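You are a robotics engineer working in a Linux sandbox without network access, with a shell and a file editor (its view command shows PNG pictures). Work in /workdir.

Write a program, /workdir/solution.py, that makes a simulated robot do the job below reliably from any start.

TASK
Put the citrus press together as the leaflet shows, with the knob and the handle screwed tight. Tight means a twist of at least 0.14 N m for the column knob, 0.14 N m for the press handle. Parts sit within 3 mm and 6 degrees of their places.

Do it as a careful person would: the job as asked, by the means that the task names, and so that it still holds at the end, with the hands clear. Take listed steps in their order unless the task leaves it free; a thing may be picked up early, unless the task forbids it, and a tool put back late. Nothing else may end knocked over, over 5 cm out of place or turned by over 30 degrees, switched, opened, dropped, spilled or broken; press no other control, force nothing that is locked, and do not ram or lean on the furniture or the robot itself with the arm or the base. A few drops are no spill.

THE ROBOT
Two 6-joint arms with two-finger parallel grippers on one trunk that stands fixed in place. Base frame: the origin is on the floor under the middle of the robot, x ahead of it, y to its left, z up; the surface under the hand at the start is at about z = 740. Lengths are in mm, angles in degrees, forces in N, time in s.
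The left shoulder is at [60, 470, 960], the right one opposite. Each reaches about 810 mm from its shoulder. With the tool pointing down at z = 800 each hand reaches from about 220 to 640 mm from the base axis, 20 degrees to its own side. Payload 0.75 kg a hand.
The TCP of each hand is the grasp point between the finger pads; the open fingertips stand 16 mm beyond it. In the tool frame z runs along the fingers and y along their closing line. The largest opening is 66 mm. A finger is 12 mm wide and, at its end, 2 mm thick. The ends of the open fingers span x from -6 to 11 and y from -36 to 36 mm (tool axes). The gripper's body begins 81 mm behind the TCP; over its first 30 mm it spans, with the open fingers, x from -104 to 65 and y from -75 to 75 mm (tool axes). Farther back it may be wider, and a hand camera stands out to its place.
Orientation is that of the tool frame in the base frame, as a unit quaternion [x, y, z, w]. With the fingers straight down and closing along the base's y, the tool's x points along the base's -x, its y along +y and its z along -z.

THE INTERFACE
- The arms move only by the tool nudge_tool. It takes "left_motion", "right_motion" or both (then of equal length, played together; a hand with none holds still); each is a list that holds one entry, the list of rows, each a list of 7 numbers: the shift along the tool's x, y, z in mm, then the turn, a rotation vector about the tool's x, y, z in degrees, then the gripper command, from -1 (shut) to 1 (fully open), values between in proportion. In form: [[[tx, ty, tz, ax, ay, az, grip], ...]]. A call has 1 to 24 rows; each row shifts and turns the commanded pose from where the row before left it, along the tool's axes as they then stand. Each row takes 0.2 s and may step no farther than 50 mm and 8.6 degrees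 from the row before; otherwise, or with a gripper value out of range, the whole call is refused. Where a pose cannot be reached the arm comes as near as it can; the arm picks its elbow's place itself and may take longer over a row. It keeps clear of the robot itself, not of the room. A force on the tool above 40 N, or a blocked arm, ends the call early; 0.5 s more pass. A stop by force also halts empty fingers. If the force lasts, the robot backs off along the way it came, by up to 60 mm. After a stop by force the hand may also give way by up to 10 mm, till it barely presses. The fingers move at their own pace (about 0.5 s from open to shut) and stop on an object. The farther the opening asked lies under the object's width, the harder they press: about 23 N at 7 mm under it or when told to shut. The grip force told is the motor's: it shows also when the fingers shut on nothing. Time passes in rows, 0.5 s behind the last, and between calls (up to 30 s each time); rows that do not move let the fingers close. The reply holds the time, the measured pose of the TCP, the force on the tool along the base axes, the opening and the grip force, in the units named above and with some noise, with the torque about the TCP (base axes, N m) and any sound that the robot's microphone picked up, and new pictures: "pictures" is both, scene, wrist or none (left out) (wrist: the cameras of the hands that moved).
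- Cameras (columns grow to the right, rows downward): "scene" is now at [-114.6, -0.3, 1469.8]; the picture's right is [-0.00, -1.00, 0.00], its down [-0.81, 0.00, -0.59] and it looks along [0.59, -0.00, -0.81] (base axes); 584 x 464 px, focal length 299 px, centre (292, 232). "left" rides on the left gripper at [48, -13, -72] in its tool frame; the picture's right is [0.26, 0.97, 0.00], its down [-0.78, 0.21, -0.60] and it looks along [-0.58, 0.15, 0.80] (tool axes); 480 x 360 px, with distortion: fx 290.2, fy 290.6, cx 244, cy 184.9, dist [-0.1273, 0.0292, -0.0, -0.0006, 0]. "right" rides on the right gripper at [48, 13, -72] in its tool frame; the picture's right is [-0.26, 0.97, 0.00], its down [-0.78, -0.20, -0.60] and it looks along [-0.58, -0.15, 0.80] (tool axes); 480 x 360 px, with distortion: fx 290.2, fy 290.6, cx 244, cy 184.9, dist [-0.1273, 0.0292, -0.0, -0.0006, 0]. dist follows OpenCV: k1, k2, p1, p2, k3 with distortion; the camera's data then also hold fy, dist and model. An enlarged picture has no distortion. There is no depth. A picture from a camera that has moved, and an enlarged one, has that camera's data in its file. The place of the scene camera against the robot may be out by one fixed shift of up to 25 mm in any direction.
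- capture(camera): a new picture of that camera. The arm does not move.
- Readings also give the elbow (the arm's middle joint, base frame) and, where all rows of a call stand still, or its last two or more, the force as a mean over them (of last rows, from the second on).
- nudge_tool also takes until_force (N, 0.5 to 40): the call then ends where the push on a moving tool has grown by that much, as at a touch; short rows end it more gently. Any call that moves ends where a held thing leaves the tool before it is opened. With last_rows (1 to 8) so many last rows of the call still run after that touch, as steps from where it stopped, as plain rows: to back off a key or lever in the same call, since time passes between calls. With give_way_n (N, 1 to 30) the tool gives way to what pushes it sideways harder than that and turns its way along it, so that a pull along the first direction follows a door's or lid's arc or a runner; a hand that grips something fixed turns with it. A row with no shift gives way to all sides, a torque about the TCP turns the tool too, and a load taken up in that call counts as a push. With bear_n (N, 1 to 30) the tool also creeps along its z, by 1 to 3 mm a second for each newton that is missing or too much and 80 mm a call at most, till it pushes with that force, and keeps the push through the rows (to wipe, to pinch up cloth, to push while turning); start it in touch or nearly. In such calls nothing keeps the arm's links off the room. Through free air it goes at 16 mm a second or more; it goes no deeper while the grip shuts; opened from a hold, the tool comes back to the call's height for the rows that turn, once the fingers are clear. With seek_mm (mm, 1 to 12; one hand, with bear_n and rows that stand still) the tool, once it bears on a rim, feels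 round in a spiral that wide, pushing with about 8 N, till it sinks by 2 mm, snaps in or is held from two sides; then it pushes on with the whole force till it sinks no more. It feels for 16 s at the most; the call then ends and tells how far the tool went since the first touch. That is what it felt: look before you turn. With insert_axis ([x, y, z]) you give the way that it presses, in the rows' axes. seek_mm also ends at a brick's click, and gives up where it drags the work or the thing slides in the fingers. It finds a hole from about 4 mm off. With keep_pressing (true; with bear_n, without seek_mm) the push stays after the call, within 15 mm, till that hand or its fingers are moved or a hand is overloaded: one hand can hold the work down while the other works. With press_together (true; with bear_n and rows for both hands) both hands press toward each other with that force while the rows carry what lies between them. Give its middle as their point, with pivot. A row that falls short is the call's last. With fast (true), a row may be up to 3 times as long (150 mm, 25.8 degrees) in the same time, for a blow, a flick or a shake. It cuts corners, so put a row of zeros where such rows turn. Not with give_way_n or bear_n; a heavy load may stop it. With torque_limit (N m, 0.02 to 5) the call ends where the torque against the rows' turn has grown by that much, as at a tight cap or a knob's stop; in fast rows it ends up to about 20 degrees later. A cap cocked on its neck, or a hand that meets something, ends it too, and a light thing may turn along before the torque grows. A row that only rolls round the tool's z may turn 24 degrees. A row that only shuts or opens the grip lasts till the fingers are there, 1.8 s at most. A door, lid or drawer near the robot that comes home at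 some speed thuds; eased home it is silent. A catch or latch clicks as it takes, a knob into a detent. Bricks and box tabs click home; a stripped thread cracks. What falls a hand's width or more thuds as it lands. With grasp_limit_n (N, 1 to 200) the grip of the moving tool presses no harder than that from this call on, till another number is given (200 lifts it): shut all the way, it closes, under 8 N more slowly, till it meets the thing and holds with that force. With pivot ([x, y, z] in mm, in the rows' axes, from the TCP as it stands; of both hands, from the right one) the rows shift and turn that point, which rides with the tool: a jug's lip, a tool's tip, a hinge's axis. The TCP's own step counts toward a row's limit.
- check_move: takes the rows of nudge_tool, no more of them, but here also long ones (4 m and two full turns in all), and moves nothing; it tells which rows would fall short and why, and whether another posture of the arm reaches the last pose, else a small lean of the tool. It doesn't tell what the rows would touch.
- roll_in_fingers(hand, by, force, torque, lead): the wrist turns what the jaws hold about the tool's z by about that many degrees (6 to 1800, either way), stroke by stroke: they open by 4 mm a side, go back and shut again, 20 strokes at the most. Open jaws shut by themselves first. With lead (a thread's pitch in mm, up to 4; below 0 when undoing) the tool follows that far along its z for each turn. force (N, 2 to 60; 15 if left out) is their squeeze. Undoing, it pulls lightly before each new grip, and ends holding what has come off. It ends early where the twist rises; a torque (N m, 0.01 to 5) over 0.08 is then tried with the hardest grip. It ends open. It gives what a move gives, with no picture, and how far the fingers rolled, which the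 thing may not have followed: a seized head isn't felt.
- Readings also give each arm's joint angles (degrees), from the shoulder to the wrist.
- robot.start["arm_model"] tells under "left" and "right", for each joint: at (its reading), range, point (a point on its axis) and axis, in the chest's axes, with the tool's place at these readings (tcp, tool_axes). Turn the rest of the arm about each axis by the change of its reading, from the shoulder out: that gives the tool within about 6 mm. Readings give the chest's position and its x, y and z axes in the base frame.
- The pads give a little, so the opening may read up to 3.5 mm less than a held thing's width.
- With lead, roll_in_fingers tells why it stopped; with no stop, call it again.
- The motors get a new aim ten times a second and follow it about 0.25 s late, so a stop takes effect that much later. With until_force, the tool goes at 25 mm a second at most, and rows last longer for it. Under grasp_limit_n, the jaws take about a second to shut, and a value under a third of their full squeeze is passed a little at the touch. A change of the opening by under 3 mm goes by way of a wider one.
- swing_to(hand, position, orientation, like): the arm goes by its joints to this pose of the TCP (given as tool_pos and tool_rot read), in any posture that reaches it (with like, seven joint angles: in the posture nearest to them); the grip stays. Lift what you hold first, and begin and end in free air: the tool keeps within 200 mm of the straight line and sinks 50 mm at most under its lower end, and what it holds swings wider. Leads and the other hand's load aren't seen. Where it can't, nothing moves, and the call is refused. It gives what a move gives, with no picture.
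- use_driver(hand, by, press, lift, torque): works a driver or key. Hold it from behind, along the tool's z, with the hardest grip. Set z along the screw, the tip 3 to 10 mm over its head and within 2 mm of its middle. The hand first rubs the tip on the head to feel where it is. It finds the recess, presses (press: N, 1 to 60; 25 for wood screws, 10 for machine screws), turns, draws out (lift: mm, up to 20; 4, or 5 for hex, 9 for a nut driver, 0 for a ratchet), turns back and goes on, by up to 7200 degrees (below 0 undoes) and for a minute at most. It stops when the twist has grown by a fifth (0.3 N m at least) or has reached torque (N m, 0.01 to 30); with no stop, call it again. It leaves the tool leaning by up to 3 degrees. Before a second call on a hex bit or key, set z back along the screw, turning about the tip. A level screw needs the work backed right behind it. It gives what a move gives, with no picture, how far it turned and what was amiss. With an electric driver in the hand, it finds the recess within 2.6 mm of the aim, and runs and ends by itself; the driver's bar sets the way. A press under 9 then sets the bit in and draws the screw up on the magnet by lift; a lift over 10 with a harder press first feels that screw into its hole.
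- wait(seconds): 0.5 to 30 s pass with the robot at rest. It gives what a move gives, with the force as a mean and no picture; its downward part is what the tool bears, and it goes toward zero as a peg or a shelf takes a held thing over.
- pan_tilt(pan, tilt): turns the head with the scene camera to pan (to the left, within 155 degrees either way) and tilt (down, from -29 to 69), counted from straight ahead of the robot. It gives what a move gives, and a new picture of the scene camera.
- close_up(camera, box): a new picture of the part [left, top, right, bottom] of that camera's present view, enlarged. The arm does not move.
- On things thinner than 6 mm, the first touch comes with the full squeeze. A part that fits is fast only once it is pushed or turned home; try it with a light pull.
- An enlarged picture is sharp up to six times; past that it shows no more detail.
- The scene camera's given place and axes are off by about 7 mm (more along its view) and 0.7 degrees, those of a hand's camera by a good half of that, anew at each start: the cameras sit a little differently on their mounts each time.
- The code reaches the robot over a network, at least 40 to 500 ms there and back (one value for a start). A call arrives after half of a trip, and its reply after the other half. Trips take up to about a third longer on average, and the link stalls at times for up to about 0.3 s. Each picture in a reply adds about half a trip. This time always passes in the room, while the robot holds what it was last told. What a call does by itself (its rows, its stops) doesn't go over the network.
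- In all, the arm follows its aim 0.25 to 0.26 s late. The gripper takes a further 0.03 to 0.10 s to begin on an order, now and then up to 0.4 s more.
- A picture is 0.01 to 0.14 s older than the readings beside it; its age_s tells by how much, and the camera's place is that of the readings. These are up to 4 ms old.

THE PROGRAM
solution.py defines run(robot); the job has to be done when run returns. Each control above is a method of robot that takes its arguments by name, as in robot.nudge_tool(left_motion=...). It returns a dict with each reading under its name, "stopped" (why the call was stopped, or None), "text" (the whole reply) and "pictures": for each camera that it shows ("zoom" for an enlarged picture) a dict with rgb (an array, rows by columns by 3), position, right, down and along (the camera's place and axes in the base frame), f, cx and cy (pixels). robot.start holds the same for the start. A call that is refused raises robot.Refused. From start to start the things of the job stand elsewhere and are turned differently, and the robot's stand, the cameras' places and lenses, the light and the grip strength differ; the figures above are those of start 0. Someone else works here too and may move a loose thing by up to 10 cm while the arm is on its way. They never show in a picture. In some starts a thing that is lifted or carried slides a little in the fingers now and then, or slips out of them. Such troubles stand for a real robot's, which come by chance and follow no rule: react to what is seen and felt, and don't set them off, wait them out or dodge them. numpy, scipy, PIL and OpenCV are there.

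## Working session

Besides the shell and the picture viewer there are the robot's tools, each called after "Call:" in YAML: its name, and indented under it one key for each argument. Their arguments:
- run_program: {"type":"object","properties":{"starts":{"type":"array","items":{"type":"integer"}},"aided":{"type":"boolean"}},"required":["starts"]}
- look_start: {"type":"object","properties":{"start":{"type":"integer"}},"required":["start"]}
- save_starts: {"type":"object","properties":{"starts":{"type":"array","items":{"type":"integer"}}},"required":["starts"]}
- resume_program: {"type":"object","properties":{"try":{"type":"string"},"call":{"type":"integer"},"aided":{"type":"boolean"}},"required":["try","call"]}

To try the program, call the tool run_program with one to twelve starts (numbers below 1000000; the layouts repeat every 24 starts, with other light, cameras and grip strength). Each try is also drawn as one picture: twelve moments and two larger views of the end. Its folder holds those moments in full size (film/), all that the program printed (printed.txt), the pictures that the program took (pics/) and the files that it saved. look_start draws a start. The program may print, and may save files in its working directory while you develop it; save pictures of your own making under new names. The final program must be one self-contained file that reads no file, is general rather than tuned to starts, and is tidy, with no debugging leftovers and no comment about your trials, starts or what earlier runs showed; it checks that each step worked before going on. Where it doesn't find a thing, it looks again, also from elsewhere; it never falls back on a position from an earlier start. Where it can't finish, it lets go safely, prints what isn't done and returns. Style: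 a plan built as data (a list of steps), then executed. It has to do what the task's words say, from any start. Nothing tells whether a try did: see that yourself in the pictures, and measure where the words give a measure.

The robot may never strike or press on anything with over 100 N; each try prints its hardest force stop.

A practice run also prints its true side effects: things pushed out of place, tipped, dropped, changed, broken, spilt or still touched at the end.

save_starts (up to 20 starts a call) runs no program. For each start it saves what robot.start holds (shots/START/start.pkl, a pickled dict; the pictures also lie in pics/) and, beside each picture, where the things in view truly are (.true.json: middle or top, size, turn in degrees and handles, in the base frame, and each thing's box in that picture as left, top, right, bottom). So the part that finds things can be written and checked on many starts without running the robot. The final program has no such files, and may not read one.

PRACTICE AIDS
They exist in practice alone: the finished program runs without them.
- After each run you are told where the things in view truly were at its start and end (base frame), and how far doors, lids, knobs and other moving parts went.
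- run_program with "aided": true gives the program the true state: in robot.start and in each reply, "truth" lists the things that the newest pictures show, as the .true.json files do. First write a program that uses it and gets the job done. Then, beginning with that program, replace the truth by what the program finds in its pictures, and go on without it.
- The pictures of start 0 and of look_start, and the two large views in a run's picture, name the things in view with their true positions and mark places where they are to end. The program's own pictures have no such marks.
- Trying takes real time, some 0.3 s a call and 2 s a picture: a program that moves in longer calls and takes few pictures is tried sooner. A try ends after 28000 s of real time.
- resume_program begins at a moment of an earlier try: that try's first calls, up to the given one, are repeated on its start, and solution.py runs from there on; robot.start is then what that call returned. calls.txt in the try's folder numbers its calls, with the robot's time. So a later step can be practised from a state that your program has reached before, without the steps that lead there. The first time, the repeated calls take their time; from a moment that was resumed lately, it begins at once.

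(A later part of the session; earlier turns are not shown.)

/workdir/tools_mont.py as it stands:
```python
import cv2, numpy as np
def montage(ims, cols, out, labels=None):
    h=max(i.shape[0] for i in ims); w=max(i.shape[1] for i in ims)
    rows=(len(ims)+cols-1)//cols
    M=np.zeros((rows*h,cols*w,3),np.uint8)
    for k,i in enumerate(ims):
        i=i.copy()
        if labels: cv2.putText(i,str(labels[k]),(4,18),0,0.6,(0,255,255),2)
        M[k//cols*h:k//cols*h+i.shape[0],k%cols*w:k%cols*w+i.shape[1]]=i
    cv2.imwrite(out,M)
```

```bash
cd /workdir && cat dev/devtools.py dev/exp11.py dev/exp10.py dev/exp8.py dev/plan1.py dev/t26.py dev/ds.py dev/allp.sh
```

```text
# ======== dev tools
import pickle, time, traceback
np.set_printoptions(precision=2,suppress=True,linewidth=170)
LOG=[]; NOTES=[]
class Rec:
    def __init__(s,robot):
        s._r=robot; s.start=robot.start; s.Refused=robot.Refused; LOG.append(('start',{},robot.start))
    def __getattr__(s,name):
        def f(**k):
            r=getattr(s._r,name)(**k); LOG.append((name,k,r))
            if r.get('stopped') or 'sound' in r: print(len(LOG)-1,name,r.get('stopped'),r.get('sound'))
            return r
        return f
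def now(): return [r['t'] for _,_,r in LOG if 't' in r][-1]
def truth():
    t={}
    for _,_,r in LOG:
        for x in r.get('truth',[]): t[x['name']]=x
    return t
def tool(p,yaw,tilt=0,roll=0): return shift(*p)@about('z',yaw)@about('y',180-tilt)@about('z',roll)
def posture(arm,T):
    qs=[q for q in arm.chain.postures(T) if np.isfinite(q).all() and (q>arm.chain.limits[:,0]+3).all() and (q<arm.chain.limits[:,1]-3).all()]
    return min(qs,key=lambda q:abs(q[3])+.2*abs(q[5]))
CALQ=np.array([[30,11,106,-14,46,-122],[40,24,89,-28,80,-111],[6,19,110,55,69,-83],[26,12,104,1,54,56],[55,0,132,-55,62,40],[-5,-24,138,58,48,60]],float)
def setup(robot,errors=None):
    rig=Rig(Rec(robot))
    if errors is None:
        for a in rig.arms.values(): a.swing(PARK)
        rig.aim_head(); scene=rig.survey(); looks=[]
        for h,a in rig.arms.items():
            for q in CALQ: a.swing(q); looks.append(rig.look(h))
            a.swing(PARK)
        print(rig.calibration.adjust(scene,looks),rig.calibration.errors.round(3).tolist())
    else:
        rig.calibration.assume(np.array(errors))
        for a in rig.arms.values(): a.swing(PARK)
        rig.aim_head()
    return rig
def guarded(f):
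    def run(robot):
        try: f(robot)
        except Exception: print(traceback.format_exc()[-900:])
        pickle.dump(LOG,open('log.pkl','wb')); pickle.dump(NOTES,open('notes.pkl','wb'))
    return run
NAMES={'press base':'base','juice cup':'cup','spacer sleeve':'sleeve','ring bracket':'bracket','juice funnel':'funnel','strainer cone':'strainer','coil spring':'spring','press head':'head','column knob':'knob','press handle':'handle','drying ring':'drying ring','peg board':'peg board'}
def from_truth(tr):
    out={}
    for k,t in tr.items():
        if k=='leaflet': out[k]=Thing(k,shift(*t['centre'][:2],TABLE)@about('z',t['yaw']+90)@shift(-95))
        if k not in NAMES: continue
        n=NAMES[k]; yaw=t['yaw']-(90 if n in('base','bracket','head','peg board') else 0)+(90 if n=='peg board' else 0)
        out[n]=Thing(n,shift(*t['centre'])@about('z',yaw)@about('y',t.get('tilt',0))@shift(*-SHAPES[n].middle))
    return out
def draw(edges,size=460,gamma=.7,focus=None,pad=1.2):
    """edges: list of Edges in one view"""
    v=edges[0].view; P=np.concatenate([e.pixels for e in edges]) if focus is None else focus
    if len(P)<2: P=np.array([[0,0],v.size])
    c=(P.min(0)+P.max(0))/2; r=max((P.max(0)-P.min(0)).max()/2*pad,20); k=size/2/r; M=np.array([[k,0,size/2-k*c[0]],[0,k,size/2-k*c[1]]])
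    im=cv2.warpAffine((255*(v.rgb[...,::-1]/255.)**gamma).astype(np.uint8),M,(size,size),flags=cv2.INTER_CUBIC)
    for e in edges:
        for p,ss in zip(e.pixels,e.support()): cv2.circle(im,tuple(np.round((M[:,:2]@p+M[:,2])*8).astype(int).tolist()),8,(0,255,255) if ss>.4 else (255,0,255),-1,cv2.LINE_AA,3)
    return im
def sheet(ims,cols,name):
    ims=list(ims)+[np.zeros_like(ims[0])]*(-len(ims)%cols); cv2.imwrite(name,np.vstack([np.hstack(ims[i:i+cols]) for i in range(0,len(ims),cols)]))
def save_state(bench,name):
    rig=bench.rig; r=rig.robot; rig.robot=None; n=len(LOG)-1+getattr(bench,'calls0',0); c0=getattr(bench,'calls0',0); bench.calls0=n
    pickle.dump(bench,open(f'state_{name}.pkl','wb')) if False else pickle.dump(dict(errors=rig.calibration.errors,start={k:v for k,v in START[0].items() if k!='truth'},n=n,
        things={k:(t.name,t.pose,t.holder) for k,t in bench.things.items()},arms={s:(a.aim,a.opening,a.learnt) for s,a in rig.arms.items()},lens=[r['pictures']['scene'] for m,_,r in LOG if m=='pan_tilt'][-1] if any(m=='pan_tilt' for m,_,_ in LOG) else START[1]),open(f'state_{name}.pkl','wb'))
    rig.robot=r; bench.calls0=c0; print('state',name,'call',n,'t',now())
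START=[]
def begin(robot,state=None,errors=None,cls=None):
    cls=cls or Bench
    if state is None:
        START.append(robot.start); return cls(setup(robot,errors))
    d=pickle.load(open(state,'rb')); START.extend([d['start'],d['lens']]); rec=Rec(robot); first=rec.start; rec.start=d['start']; LOG[0]=('start',{},{**d['start'],**{k:v for k,v in first.items() if k!='pictures'}})
    rig=Rig(rec); rig.calibration.assume(d['errors']); rig.lenses['scene']=View(d['lens'])
    for s,a in rig.arms.items(): a.aim,a.opening,a.learnt=d['arms'][s]
    rig.call('wait',seconds=.5)
    b=cls(rig); b.things={k:Thing(*v) for k,v in d['things'].items()}; b.calls0=d['n']; return b
SHEETS=[]
def show(res,label='',size=380):
    for j in range(len(next(iter(res.values())))):
        im=draw([e[j] for e in res.values()],size); cv2.putText(im,label,(4,16),0,.5,(0,255,0),1); SHEETS.append(im)
    for k in range(0,len(SHEETS),12): sheet(SHEETS[k:k+12],4,f'sheet{k//12}.png')
HOME={'sleeve':(0,16),'cup':(95,16),'bracket':(0,106),'funnel':(95,80),'strainer':(95,116),'spring':(0,134),'head':(0,209),'handle':(85,252.6),'knob':(0,256)}
def refit(b,name,span=None,reaches=(14,7,3,2),extra=()):
    t=b.things[name]; v=b.rig.look('scene',move(t.pose,t.mesh.middle),span or max(2.4*t.mesh.radius,100))
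    r=b.measure({t:doubt(t.pose,8,.5,.3,5)},[v,*extra],reaches); show(r,name); return r
def err(b,thing,goal): return to_twist(inverse(goal)@b.where(thing))
def goto(b,thing,goal,stride=10,learn=True):
    arm=b.arms[thing.holder]; arm.follow(arm.line(goal@inverse(thing.pose),stride),learn); return err(b,thing,goal)
def do_step(b,step,stop=False):
    th=b.things[step.part]; sup=b.things[step.on]
    spaces={s:Space(b.arms[s],[(t.mesh,t.pose) for t in b.things.values() if t is not th]) for s in SIDES}
    holds,c=plan_carries(PARTS[step.part],[Stance(th.pose),Stance(sup.pose@shift(*step.at),step.rise)],spaces); h,h2=holds
    print('==',step.part,h.side,round(c,2),'tilt',round(angle_between(h.grip.pose[:3,2],np.array([0,0,-1.]))),'w',h.grip.width,h2.postures[4])
    b.pick(th,h); b.hover(step,th,h2)
    if stop: return h2
    b.lower(step,th,h2); b.release(th,h.grip.opening)
    mid=move(th.pose,th.mesh.middle); vs=[b.rig.look(c,mid,1.7*th.mesh.radius+60) for c in ('scene',other(h.side))]
    show(b.measure({th:doubt(th.pose,3,3,3,5),sup:doubt(sup.pose,2,1,.3,.3)},vs,(12,6,3,2)),'check'); print('check',to_twist(inverse(sup.pose@shift(*step.at)@h2.turn)@th.pose))
    save_state(b,step.part)
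CAL9=np.array([[13,-13,141,32,34,-19],[16,20,95,0,82,-81],[53,23,98,-31,87,-81],[40,-6,138,-52,58,5],[50,2,120,-18,62,52],[52,5,120,8,22,72],[-11,16,114,56,73,101],[44,10,121,103,-33,11],[-8,0,140,-109,-50,-148]],float)
@guarded
def run(robot):
    rig=Rig(Rec(robot)); b=Bench(rig)
    for a in rig.arms.values(): a.swing(PARK)
    rig.aim_head(); scene=rig.survey(); looks=[]
    b.things=from_truth(truth()); SHAPES['clutter']=Mesh([box((200,800),(-600,600),(0,105))],14); b.things['c']=Thing('clutter',shift(z=TABLE))
    for h,a in rig.arms.items():
        for q in CAL9:
            r=min(Space(a,b.pieces(h)).room(q,66,most=40))
            if r<30: print('skip',q,r); continue
            b.travel(h,q); looks.append(rig.look(h))
        b.park(h)
    t=time.time(); print(rig.calibration.adjust(scene,looks),round(time.time()-t)); np.save('cal.npy',rig.calibration.errors)
def tr(b,name):
    r=b.rig.call('close_up',camera='scene',box=[250,100,330,164])
    return [(t['centre'],t['yaw']) for t in r['truth'] if t['name']==name]
@guarded
def run(robot):
    b=begin(robot,'/workdir/runs/018_start0/state_k10.pkl')
    turn,opening=pickle.load(open('/workdir/runs/015_start0/hold.pkl','rb'))
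    step=PLAN[7]; th=b.things['handle']; sup=b.things['head']; arm=b.arms[th.holder]
    home=sup.pose@shift(*step.at)@turn; grip=inverse(th.pose); home=shift(-1.5,1)@home
    def arc(a0,a1,z0,z1,relax=True):
        path=[arm.joints]; n=int(abs(a1-a0)/5)
        for a,z in zip(np.linspace(a0,a1,n+1)[1:],np.linspace(z0,z1,n+1)[1:]): path.append(arm.chain.solve(home@shift(z=z)@about('z',a)@grip,path[-1]))
        if relax: arm.follow(path[1:],False)
        else:
            ways=np.sign(np.diff(path,axis=0)); aims=list(map(arm.aim_for,path[1:],ways)); arm.play(aims+[aims[-1]]*3)
        r=LOG[-1][2]; T=np.array(r['right_ft_torque']); return np.round(to_twist(inverse(home@about('z',a1))@arm.pose@inverse(grip))[:3],1),T,round(T@arm.pose[:3,2],2),r['right_wrist_force'],r['right_finger_force']
    z=2; last=tr(b,'press handle')[0][1]; arc(-60,20,z,z)
    for F,sg in [(0,1)]*3+[(15,1)]*3+[(200,1)]*5+[(0,1)]*2+[(8,-1),(12,-1),(16,-1),(20,-1),(200,-1)]:
        a0,a1=(20,-10)[::sg]
        arc(a1,a0,z,z)
        if F: arm.fingers(0,F)
        e=to_twist(inverse(home@about('z',a0))@arm.pose@inverse(grip)); 
        a=arc(a0,a1,z,z,False); arm.relax(); arm.fingers(46); t=tr(b,'press handle')[0]
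        print(F,sg,*a,t[0][2],wrap(t[1]-last)); last=t[1]
    print(tr(b,'press base'))
@guarded
def run(robot):
    b=begin(robot,'/workdir/runs/010_start0/state_hover.pkl'); rig=b.rig; arm=b.arms['left']; arm.learnt[:]=0
    base=b.things['base']; th=b.things['sleeve']; at=lambda h: base.pose@shift(0,0,h)@about('z',90); top=move(base.pose,[0,0,262]); o='right'
    def look(label,reaches):
        vs=[rig.look('scene',top+[0,0,45],140),rig.look(o,top+[0,0,25],130)]
        p=th.pose; pb=base.pose; r=b.measure({th:doubt(b.where(th),3,3,2,5),base:doubt(base.pose,2,1,.2,.3)},vs,reaches); show(r,label)
        print(label,'in hand',to_twist(inverse(p)@th.pose),'base',to_twist(inverse(pb)@base.pose))
    look('hover',(12,6,3,2)); goto(b,th,at(276)); goto(b,th,at(260)); look('low',(4,2))
    for k,(dx,dy,dw) in enumerate([(0,0,0),(1,0,0),(0,1,0),(-1,0,0),(0,-1,0),(2,0,0),(0,2,0),(-2,0,0),(0,-2,0),(3,0,0),(0,3,0),(0,0,2),(0,0,-2),(0,0,4),(0,0,-4),(0,0,7),(0,0,0),(0,0,0)]):
        off=shift(dx,dy)@about('z',dw); goto(b,th,at(260)@off,learn=False); goto(b,th,at(260)@off); e0=err(b,th,at(256)); goto(b,th,at(248)@off,4,False); e=err(b,th,at(256))
        print((dx,dy,dw),e0[[0,1,2,5]],'->',e[[0,1,2,5]])
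    goto(b,th,at(260),learn=False); look('end',(4,2)); print(arm.learnt)
from t25 import *
def d(h): T=h.grip.pose; return f'{h.side[0].upper()}{angle_between(T[:3,2],np.array([0,0,-1.])):.0f}w{h.grip.width:.0f}'
if __name__=='__main__':
  for n in map(int,sys.argv[1:]):
    cal,scene,looks,tr=data(n); table=table_outline(scene); rig=Rig(Fake(getlog(RUNS[n])[0][2])); rig.calibration=cal
    th={k:Thing(k,p) for k,p in pickle.load(open(f'../tmp/found{n}.pkl','rb')).items()}; line=f'{n}'
    if n==18: th['knob'].pose=shift(*move(th['knob'].pose,th['knob'].mesh.middle)[:2],TABLE)@SHAPES['knob'].resting(180); th['knob'].pose[:2,3]=402-7,-166+3
    for step in PLAN[:7]+sorted(PLAN[7:],key=lambda s:s.part!='knob'):
        name=step.part; part=PARTS[name]; t=time.time(); others=[t for t in th.values() if t.name!=name]
        spaces={s:Space(rig.arms[s],[(t.mesh,t.pose) for t in others]) for s in SIDES}; home=th[step.on].pose@shift(*step.at)
        ss=[Stance(th[name].pose),Stance(home@shift(z=6*(step.twist>0)),step.rise)]
        h,c=Holds(part,part.grips,ss,spaces).carries()
        if c>3: h,c=Holds(part,part.grips,ss+free_stances(part,table,others),spaces).carries()
        line+=f'|{name[:3]} {"NONE" if h is None else ",".join(d(x) for x in h[::2])} {c:.1f}'+(f' {time.time()-t:.0f}s' if time.time()-t>10 else '')
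        th[name].pose=home
        if step.twist:
            t=time.time()
            try: h,arc=plan_strokes(part,home,spaces); line+=f' [{d(h)} {arc} {strain(spaces[h.side].chain,h.postures[2:]).max():.1f} {time.time()-t:.0f}s]'
            except Trouble: line+=' [NONE]'
    print(line,flush=True)
from t25 import *
def centre(t): return move(t.pose,t.mesh.middle)
INV={v:k for k,v in NAMES.items()}; INV['leaflet']='leaflet'
for n in map(int,sys.argv[1:]):
    cal,scene,looks,tr=data(n); full=full_view(n,cal,scene); t=time.time(); table=table_outline(scene); wide=[Clues(full,table)]; near=[Clues(v,table) for v in scene]; K={}; T=from_truth(tr)
    find_all(['leaflet','base'],wide,K); near[1].examine(K["base"],[K["leaflet"]]); find_all(LOOKS,near,K)
    off=np.median([centre(K[k])-centre(T[k]) for k in K if k in T],0); line=f'{n:2d} {time.time()-t:.0f}s off {off.round(0)}'
    for k in LOOKS:
        if k not in K: line+=f' {k} MISSING'; continue
        d=np.linalg.norm(centre(K[k])-centre(T[k])-off) if k in T else -1; tilt=angle_between(K[k].pose[:3,2],np.array([0,0,1.]))
        line+=f' {k[:3]} {K[k].score*100:.0f}'+(f' D{d:.0f}' if abs(d)>5 else '')+(f' T{tilt:.0f}/{tr[INV[k]]["tilt"] if k in T else None}' if tilt>4 or k in T and tr[INV[k]]['tilt']>4 else '')
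    print(line,flush=True); pickle.dump({k:t.pose for k,t in K.items()},open(f'../tmp/found{n}.pkl','wb'))
from load import *
RUNS={int(r.split('start')[1])%24:os.path.basename(r) for r in sorted(glob.glob('/workdir/runs/005_*')+glob.glob('/workdir/runs/020_*')+glob.glob('/workdir/runs/007_*'))}
def data(n):
    cal,scene,looks,tr=load(RUNS[n]); return cal,scene[:3],looks[:18 if RUNS[n]>'008' else 12],tr
export OMP_NUM_THREADS=1 OPENBLAS_NUM_THREADS=1; (python3 plan1.py 0 1 2 3 4 5 6 7 8 9 10 11 > ../tmp/a.txt 2>&1 & python3 plan1.py 12 13 14 15 16 17 18 19 20 21 23 > ../tmp/b.txt 2>&1; wait); cat ../tmp/a.txt ../tmp/b.txt
```

View /workdir/start0/pics/000_scene.png

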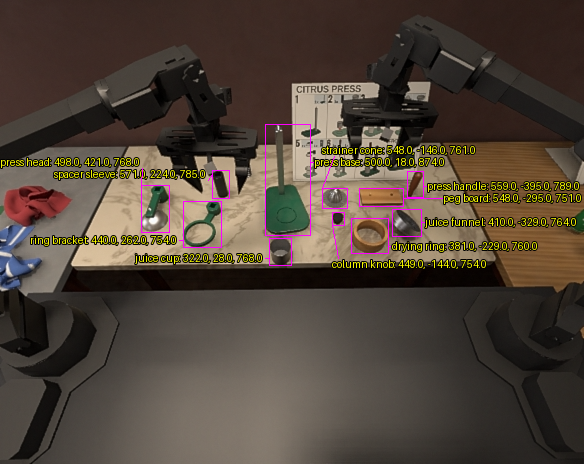

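```bash
cd /workdir && ls runs runs/015_start0 runs/020_start25 tmp pics | head -150; cat dev/load.py dev/t25.py
```

```text
pics:

runs:
003_start0
004_start0
005_start25
005_start26
005_start27
005_start28
005_start34
005_start35
005_start38
005_start40
005_start42
005_start47
006_start0
007_start0
008_start0
009_start0
010_start0
011_start0
012_start0
013_start0
014_start0
015_start0
016_start0
017_start0
018_start0
019_start0
020_start12
020_start13
020_start15
020_start17
020_start19
020_start20
020_start21
020_start5
020_start6
020_start7
020_start8
020_start9

runs/015_start0:
calls.txt
film
film.png
hold.pkl
log.pkl
notes.pkl
pics
printed.txt
sheet0.png
sheet1.png
solution.py
state_handle_hover.pkl
state_head.pkl

tmp:
B.pkl
D.pkl
a.png
a.txt
b.png
b.txt
found0.pkl
found1.pkl
found10.pkl
found11.pkl
found12.pkl
found13.pkl
found14.pkl
found15.pkl
found16.pkl
found17.pkl
found18.pkl
found19.pkl
found2.pkl
found20.pkl
found21.pkl
found23.pkl
found3.pkl
found4.pkl
found5.pkl
found6.pkl
found7.pkl
found8.pkl
found9.pkl
ims.pkl
m0.png
m1.png
old
pairs.pkl
truth.txt
import pickle,sys,time,os,glob
sys.path.insert(0,'/workdir/dev'); sys.path.insert(0,'/workdir')
from lib import *
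from tools_mont import montage
np.set_printoptions(precision=2,suppress=True,linewidth=170)
class Fake:
    def __init__(s,start): s.start=start
def getlog(run): return pickle.load(open(glob.glob(f'/workdir/runs/{run}*/log.pkl')[0],'rb'))
def load(run,calibrate=True):
    LOG=getlog(run); run=os.path.basename(glob.glob(f'/workdir/runs/{run}*')[0])
    rig=Rig(Fake(LOG[0][2])); cal=rig.calibration
    scene=[];looks=[];truth={}
    for i,(n,k,r) in enumerate(LOG):
        if 'left_tool_pos' in r:
            for a in rig.arms.values(): a.read(r)
        for t in r.get('truth',[]): truth.setdefault(t['name'],t)
        if n=='start': continue
        for cam,p in r.get('pictures',{}).items():
            v=View(p); v.index=i; v.kind=cam
            if cam=='zoom': cam=k['camera']
            if cam!='scene': looks.append(v)
            elif v.kind=='zoom': scene.append(v)
            rig.placed(v,cam)
    f=f'/workdir/runs/{run}/cal.npy'
    if calibrate and os.path.exists(f): cal.assume(np.load(f))
    elif calibrate:
        t=time.time(); g=cal.adjust(scene[:3],looks[:50] if run.startswith('004') else looks[:12 if run<'008' else 16]); np.save(f,cal.errors); print(run,g,round(time.time()-t,1),'s')
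    for v in scene+looks: cal.place(v)
    return cal,scene,looks,truth
def trace(run,side):
    """per call: commanded joints per row and reading after"""
    LOG=getlog(run); rig=Rig(Fake(LOG[0][2])); a=rig.arms[side]; aim=a.reading; out=[]
    for i,(n,k,r) in enumerate(LOG):
        aims=None
        if n=='swing_to' and k['hand']==side: aim=np.array(k['like'])[JOINTS]; aims=[aim]
        if n=='nudge_tool' and side+'_motion' in k:
            aims=[]
            for row in k[side+'_motion'][0]: aim=a.told_chain.solve(a.told_chain.tool(aim)@from_twist(row[:6]),aim); aims.append(aim)
        if 'left_tool_pos' in r: a.read(r); out.append((i,n,r['t'],aims,aim,a.reading,r))
    return out
def gam(v,g=.7): return (255*(v.rgb[...,::-1]/255.)**g).astype(np.uint8)
from ds import *
def full_view(n,cal,scene):
    L=getlog(RUNS[n]); full=[View(r['pictures']['scene']) for m,k,r in L if m=='pan_tilt'][-1]; full.hands=scene[0].hands; return cal.place(full)
if __name__=='__main__':
  ims=[]
  for n in (1,9,10,18):
    cal,scene,looks,tr=data(n)
    for v in scene[1:]:
        t=time.time(); c=Clues(v); im=gam(v)//2
        for k,col in (('steel',(255,120,0)),('green',(0,255,0)),('black',(255,0,255)),('wood',(0,255,255)),('brown',(0,0,255))): im[c.paints[k]]=col
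        ims.append(im)
    print(time.time()-t,c.scale)
  montage([cv2.resize(i,None,fx=.66,fy=.66,interpolation=cv2.INTER_AREA) for i in ims],4,'../tmp/a.png')ls: cannot access 'runs/020_start25': No such file or directory
```

View /workdir/runs/015_start0/film.png

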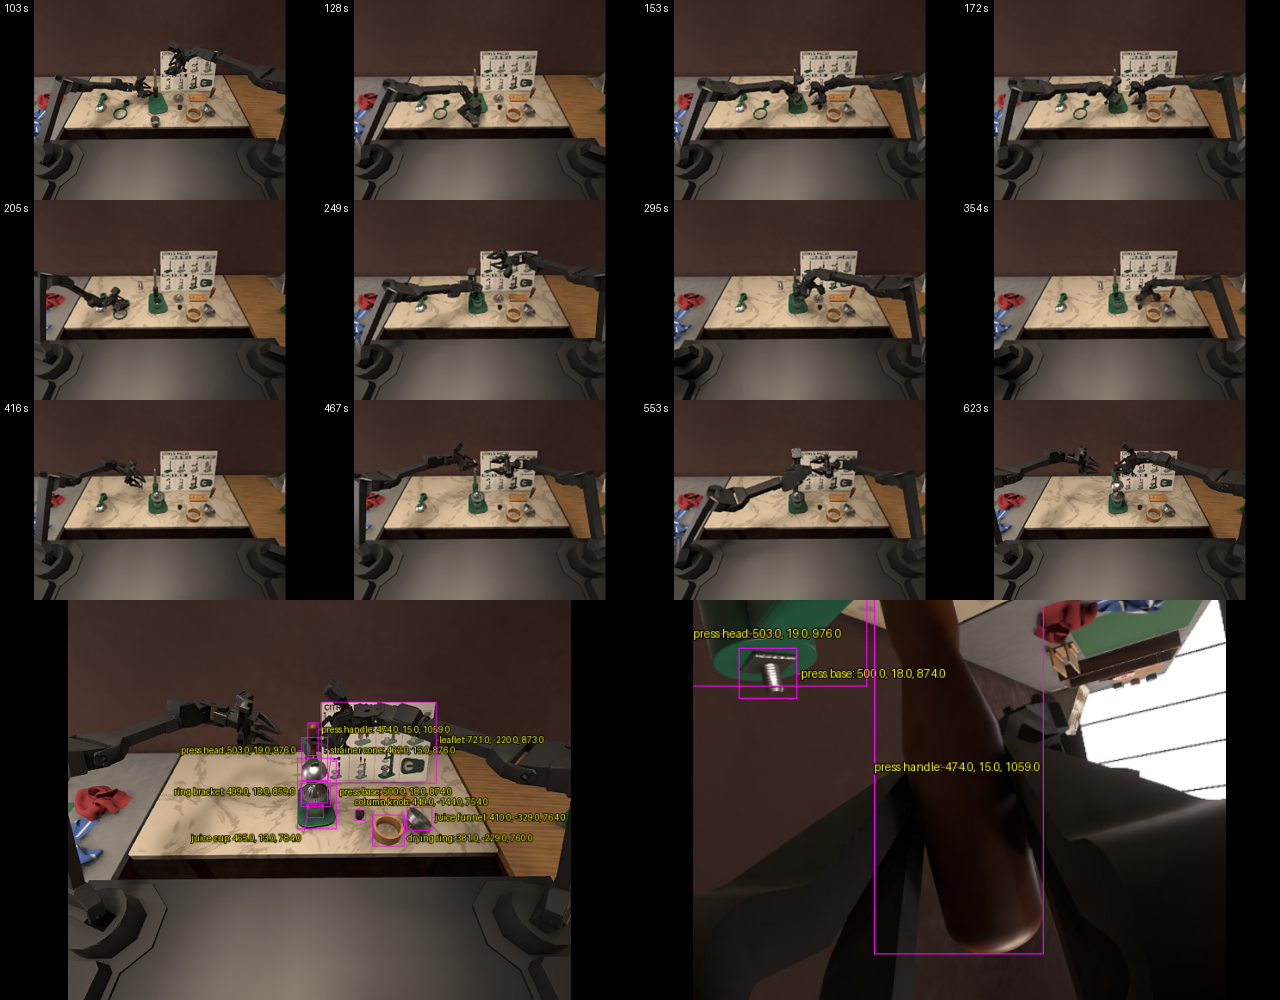

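```bash
cd /workdir && cat runs/014_start0/printed.txt | head -70; cat runs/015_start0/printed.txt | head -40; tail -5 runs/015_start0/calls.txt | cut -c1-200; cat tmp/a.txt tmp/b.txt
```

```text
== cup left 0.31 tilt 30 w 56.7 [47.81 46.42 74.64  2.96 29.69 -4.88]
travel right [ 0.24 -0.3   0.07 -0.05  0.09  0.41] 111.2
travel left [ 0.29 -0.02  0.65  0.39 -0.61 -0.14] 120.2
pick moved [ 0.69 -0.36  0.33 -0.14 -0.3   1.9 ]
gap 54.9 56.7
lifted 54.9 [-0.51  0.65 -1.26]
travel left [-0.12  0.36 -0.29  0.16  0.03 -0.39] 143.2
watcher [  32.44   41.47   84.58   53.7    43.66 -109.61]
travel right [ 0.08  0.02 -0.17  0.04  0.1   0.38] 150.8
in hand [ 0.75 -0.26  0.04 -0.12 -0.59 -3.55] support [ 1.    0.92  0.54  0.3  -0.24 -0.3 ]
in hand [ 0.02 -0.33  0.08 -0.22  0.13 -2.5 ] support [ 0.15  0.26  0.1   0.22 -0.08 -0.08]
aim [ 1.54 -0.74  0.42  0.07 -0.28  0.02]
entry [ 0.53  0.13  2.06  0.07 -0.34 -0.28]
check [ 0.19  1.2  -0.99  0.48  0.19  0.36]
state cup call 98 t 171.8
== bracket left 1.02 tilt 54 w 42 [ 47.79  45.24  73.87 -63.59  23.42  78.71]
travel right [ 0.13  0.09 -0.02 -0.14 -0.27  0.15] 184.0
travel left [ 0.04  0.48 -0.42  0.23 -0.    0.18] 192.5
pick moved [-0.37  0.05  0.68  0.11  0.01  0.06]
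gap 40.7 42
lifted 40.7 [ 1.86  0.91 -3.13]
travel left [-0.17 -0.54  0.99 -0.37 -0.24  0.31] 217.0
watcher [  26.87   31.08   74.38 -100.03  -40.73  -27.82]
travel right [-0.1   0.39 -0.58 -0.38 -0.32  1.22] 225.9
in hand [ 0.27  1.8   0.18  0.2   0.33 -0.12] support [ 0.52 -1.17 -0.03 -0.11  0.15  0.18]
in hand [-0.11  0.09 -0.08  0.    0.13  0.03] support [-0.29  0.07 -0.14  0.01  0.08  0.13]
aim [-0.46  0.24  0.61 -0.04  0.24  0.01]
entry [-1.23  0.79  6.31  0.38  0.59 -0.05]
aim [-1.78 -1.12 -3.2  -0.12 -0.   -0.07]
entry [-1.04  0.38 -0.26 -0.21  0.22  0.08]
down [-0.81  0.55  3.66 -0.1   0.49  0.3 ]
check [ 0.35 -0.3   0.58  0.47  1.99  0.35]
state bracket call 137 t 256.5
== funnel right 0.54 tilt 30 w 1 [ 48.12  40.21  71.91  22.83  44.43 129.94]
travel left [ 0.17 -0.23  0.5  -0.2  -0.28  0.35] 267.8
travel right [ 0.1  -0.05  0.04 -0.05 -0.08  0.12] 275.9
pick moved [ 0.18 -1.08  0.17 -3.39  0.24  4.22]
gap 0.1 1
lifted 0.1 [-0.05  0.26 -0.34]
travel right [ 0.01 -0.26  0.42 -0.11 -0.2   0.05] 296.4
watcher [ 34.12  32.23  77.73  29.24  56.88 -83.9 ]
travel left [-0.06  0.02 -0.2   0.25 -0.06 -0.15] 302.2
in hand [ 2.43  0.62 -2.87  2.42 -1.55 -0.54] support [ 1.16 -0.18  0.46 -0.07 -0.25 -0.37]
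in hand [ 0.61  0.14  0.05  1.33 -0.03 -0.38] support [-1.13  0.11  0.4  -0.12 -0.07 -0.18]
aim [-0.86 -1.52 -0.43 -0.19 -0.04  0.04]
entry [-0.72  0.04 -0.05  0.   -0.09 -0.05]
down [-1.06 -0.8   1.32 -0.21 -0.27 -0.25]
check [ 1.84  0.29  1.85 -5.29 -1.92 -1.32]
state funnel call 171 t 325.4
== strainer right 1.03 tilt 24 w 46.5 [  54.28   42.71   66.35  -16.57   43.61 -154.89]
travel left [-0.28 -0.03  0.69 -0.15 -0.68 -0.01] 337.2
travel right [-0.48 -0.1   0.46  0.3  -0.3  -0.58] 341.4
pick moved [-0.38 -0.31  0.79  0.01 -0.07  0.41]
gap 47.4 46.5
lifted 47.4 [-0.47 -1.06 -0.57]
travel right [-0.01 -0.09  0.48 -0.27 -0.25  0.52] 376.7
watcher [ 22.54  41.81  68.23  61.84  77.77 -20.1 ]
travel left [-0.25  0.    0.03  0.23  0.39 -0.65] 381.8
in hand [ 0.35  1.93  0.93  0.7   0.34 -0.21] support [-0.98  0.39  0.75 -0.   -0.05 -0.  ]
in hand [-0.33 -0.26  0.54 -0.42  0.56 -0.09] support [ 0.81 -0.25 -0.65 -0.04 -0.08  0.01]
aim [-1.32 -0.92 -1.26 -0.19  0.11 -0.17]
entry [-2.02 -0.11 -1.14  0.1   0.1  -0.15]
down [ 1.25 -0.75  3.28 -0.18 -0.37 -0.3 ]
check [ 2.07  2.03 -0.05 -0.43  8.25 -0.91]
state strainer call 207 t 404.9
== spring left 0.47 tilt 72 w 35.4 [  32.38   41.9    78.81  103.81   32.73 -117.59]
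travel right [-0.07 -0.   -0.39 -0.34  0.11 -0.02] 417.6
travel left [ 0.03  0.21 -0.59 -0.75  0.19  0.64] 424.9
pick moved [ 0.73  0.99 -0.13  0.05 -0.12  0.02]
gap 32.3 35.4
== head left 0.69 tilt 60 w 22 [ 59.17  47.33  49.59 -59.72  68.19  84.58]
pick moved [ 0.96  0.11  1.15 -0.19  0.14  0.13]
gap 23.5 22
lifted 23.5 [-2.62 -0.97 -1.8 ]
watcher [20.6  44.15 65.98 94.24 68.99 54.77]
in hand [-0.53  2.31 -0.55 -0.11 -0.05 -0.37] support [-0.05  0.07  0.29  0.03  0.06 -0.  ]
in hand [-0.14 -0.05  0.38  0.09 -0.07  0.33] support [-0.07  0.07  0.07  0.03 -0.01  0.01]
aim [ 0.31 -0.25 -4.58 -0.3  -0.21 -0.11]
entry [-0.09 -0.71 -1.78  0.08  0.03  0.27]
down [-0.31 -0.29  4.2  -0.33  0.74  0.08]
check [-0.32 -0.02  1.    0.2   0.8   0.19]
state head call 287 t 561.6
== handle right 0.02 tilt 60 w 26 [ 42.65  26.28  74.32  47.85  31.19 -58.39]
pick moved [-0.59  0.02 -0.08  0.02 -0.09 -0.27]
gap 23.5 26
lifted 23.5 [0.49 1.18 0.77]
watcher [ 19.9   27.9   77.53  74.06  73.94 -19.28]
in hand [ 1.3  -0.07  0.81 -1.41  0.04 -0.46] support [-0.33 -0.63 -0.69 -0.17  0.18 -0.36]
in hand [ 0.12  0.13 -0.02  0.03 -0.15 -0.24] support [-0.07 -0.04 -0.11 -0.06  0.16  0.04]
state handle_hover call 318 t 621.8
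314 620.5 s nudge_tool
315 621.8 s wait
316 622.0 s close_up
317 622.5 s close_up
318 622.9 s capture
0|sle L66w36 0.2|cup L24w57 0.3|bra L54w42 1.1|fun R30w1 0.5|str R30w46 1.1|spr L72w35 0.5|hea L60w22 0.6|kno R54w33 0.7 [L54w33 60 0.1 0s]|han R60w26 0.0 [R108w26 90 0.0 0s]
1|sle L72w36 0.8|cup R12w57 0.3|bra L0w42,L54w42 3.8|fun R12w1 0.6|str R12w46 0.8|spr L66w35 0.2|hea L60w22 0.7|kno R48w33 0.0 [R48w33 75 0.1 1s]|han R42w26 0.0 [R48w26 90 0.0 0s]
2|sle R54w36 0.3|cup R12w57 0.3|bra L54w42 1.6|fun R24w1 0.5|str R12w46 0.7|spr L66w35 0.3|hea L66w22 1.4|kno R48w33 0.0 [R48w33 75 0.1 0s]|han R42w26 0.0 [R48w26 90 0.0 0s]
3|sle L60w36 0.0|cup L24w57 0.3|bra L54w42 1.3|fun R36w1 0.6|str R30w46 1.1|spr L138w35 0.0|hea L54w22 0.0|kno R54w33 0.5 [L48w33 90 0.0 0s]|han R60w26 0.0 [L36w26 90 0.0 0s]
4|sle L60w36 0.1|cup L36w57 0.4|bra L54w42 1.4|fun R36w1 1.8|str R48w46 2.6|spr L54w35 0.3|hea L36w22 0.3|kno R48w33 0.0 [R102w33 90 0.0 0s]|han R66w26 0.2 [L48w26 90 0.0 0s]
5|sle L60w36 0.0|cup L36w57 0.5|bra L54w42 0.9|fun L30w1 0.8|str L0w46 0.6|spr L36w35 0.0|hea L54w22 0.0|kno L30w33 1.0 [L42w33 90 0.0 0s]|han L24w26 0.1 [L30w26 90 0.0 0s]
6|sle R60w36 0.6|cup R30w57 0.3|bra L12w42,L54w42 4.6|fun R24w1 0.6|str R24w46 1.0|spr L120w35 0.3|hea L60w22 0.9|kno R60w33 0.1 [R54w33 45 0.2 1s]|han R60w26 0.0 [R108w26 90 0.0 0s]
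7|sle L72w36 0.3|cup L30w57 0.3|bra L54w42 0.9|fun R30w1 0.6|str R30w46 1.1|spr L138w35 0.0|hea L42w22 0.0|kno R54w33 0.4 [L48w33 90 0.0 0s]|han R66w26 0.0 [L36w26 90 0.0 0s]
8|sle L60w36 0.4|cup L6w57 0.3|bra L54w42 0.9|fun R24w1 0.6|str R18w46 0.9|spr L42w35 0.0|hea L60w22 0.0|kno R54w33 0.2 [L42w33 90 0.0 0s]|han R48w26 0.0 [L42w26 90 0.0 0s]
9|sle L72w36 0.5|cup L0w57 0.3|bra L54w42 1.1|fun R36w1 0.9|str R36w46 1.8|spr L36w35 0.0|hea L48w22 0.0|kno R12w33,L30w33 2.2 [L42w33 90 0.0 0s]|han R66w26 0.2 [L30w26 90 0.0 0s]
10|sle L60w36 0.0|cup R42w57 0.5|bra L54w42 1.3|fun L30w1 0.6|str R36w46 1.5|spr L36w35 0.0|hea L54w22 0.0|kno R60w33 1.8 [L42w33 90 0.0 0s]|han R96w26 0.5 [L30w26 90 0.0 0s]
11|sle L60w36 0.1|cup L24w57 0.3|bra L54w42 0.9|fun R36w1 0.6|str R30w46 1.2|spr L42w35 0.0|hea L42w22 0.0|kno R84w33 0.3 [L48w33 90 0.0 0s]|han R60w26 0.0 [L36w26 90 0.0 0s]
12|sle L60w36 0.2|cup L24w57 0.3|bra L54w42 0.9|fun R30w1 0.6|str R30w46 1.3|spr L42w35 0.0|hea L42w22 0.0|kno R54w33 0.4 [L48w33 90 0.0 0s]|han R54w26 0.0 [L36w26 90 0.0 0s]
13|sle L60w36 0.1|cup L18w57 0.3|bra L54w42 1.6|fun R24w1 0.5|str R18w46 0.9|spr L54w35 0.1|hea L54w22 0.1|kno R84w33 0.3 [L48w33 75 0.1 1s]|han R48w26 0.0 [L48w26 90 0.0 0s]
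14|sle L120w36 0.0|cup L12w57 0.3|bra L54w42 0.9|fun R36w1 0.9|str L24w46 1.4|spr L36w35 1.3|hea L30w22,L24w22 2.7|kno R60w33 2.6 [L36w33 90 0.0 0s]|han R102w26 0.6 [L24w26 90 0.0 0s]
15|sle L60w36 0.1|cup L24w57 0.3|bra L54w42 1.2|fun R36w1 0.7|str R30w46 1.4|spr L126w35 0.0|hea L42w22 0.1|kno R54w33 1.4 [L48w33 90 0.1 0s]|han R72w26 0.0 [L42w26 90 0.0 0s]
16|sle R66w36 1.2|cup R36w57 0.4|bra L54w42 1.6|fun R36w1 0.6|str R30w46 1.4|spr L66w35 0.4|hea L60w22 0.7|kno R60w33 0.7 [L60w33 30 0.2 1s]|han R72w26 0.0 [L108w26 90 0.0 0s]
17|sle L72w36 1.1|cup L36w57 0.3|bra L42w42,L54w42 5.2|fun R36w1 0.7|str R36w46 1.5|spr L120w35 0.8|hea L0w22,L66w22 3.1|kno R60w33 2.0 [R66w33 30 0.6 0s]|han R72w26 0.1 [L102w26 90 0.0 0s]
18|sle L60w36 0.1|cup L12w57 0.3|bra L54w42 1.1|fun R36w1 0.7|str R36w46 1.5|spr L36w35 0.0|hea L18w22 0.0|kno NONE inf [L24w33 90 0.0 0s]|han R66w26 0.1 [L12w26 90 0.0 0s]
19|sle L60w36 0.8|cup R24w57 0.3|bra L54w42 1.1|fun R24w1 0.6|str R24w46 0.9|spr L36w35 0.0|hea L36w22 0.2|kno R54w33 0.2 [L42w33 90 0.0 0s]|han R48w26 0.0 [L36w26 90 0.0 0s]
20|sle L60w36 0.5|cup R24w57 0.3|bra L54w42 1.2|fun R24w1 0.5|str R18w46 0.9|spr L48w35 0.0|hea L48w22 0.0|kno R48w33 0.1 [L48w33 90 0.1 1s]|han R48w26 0.0 [L42w26 90 0.0 0s]
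21|sle L78w36 1.5|cup L12w57 0.3|bra L0w42,L54w42 3.7|fun R36w1 0.6|str R30w46 1.2|spr L126w35 0.0|hea L48w22 0.0|kno R60w33 0.3 [L48w33 90 0.1 0s]|han R66w26 0.0 [L42w26 90 0.0 0s]
23|sle L72w36 1.0|cup R18w57 0.3|bra NONE inf|fun R24w1 0.5|str R12w46 0.8|spr L60w35 0.8|hea L18w22,R48w22 2.7|kno R60w33 0.3 [R48w33 75 0.2 0s]|han R42w26 0.0 [R48w26 90 0.0 0s]
```

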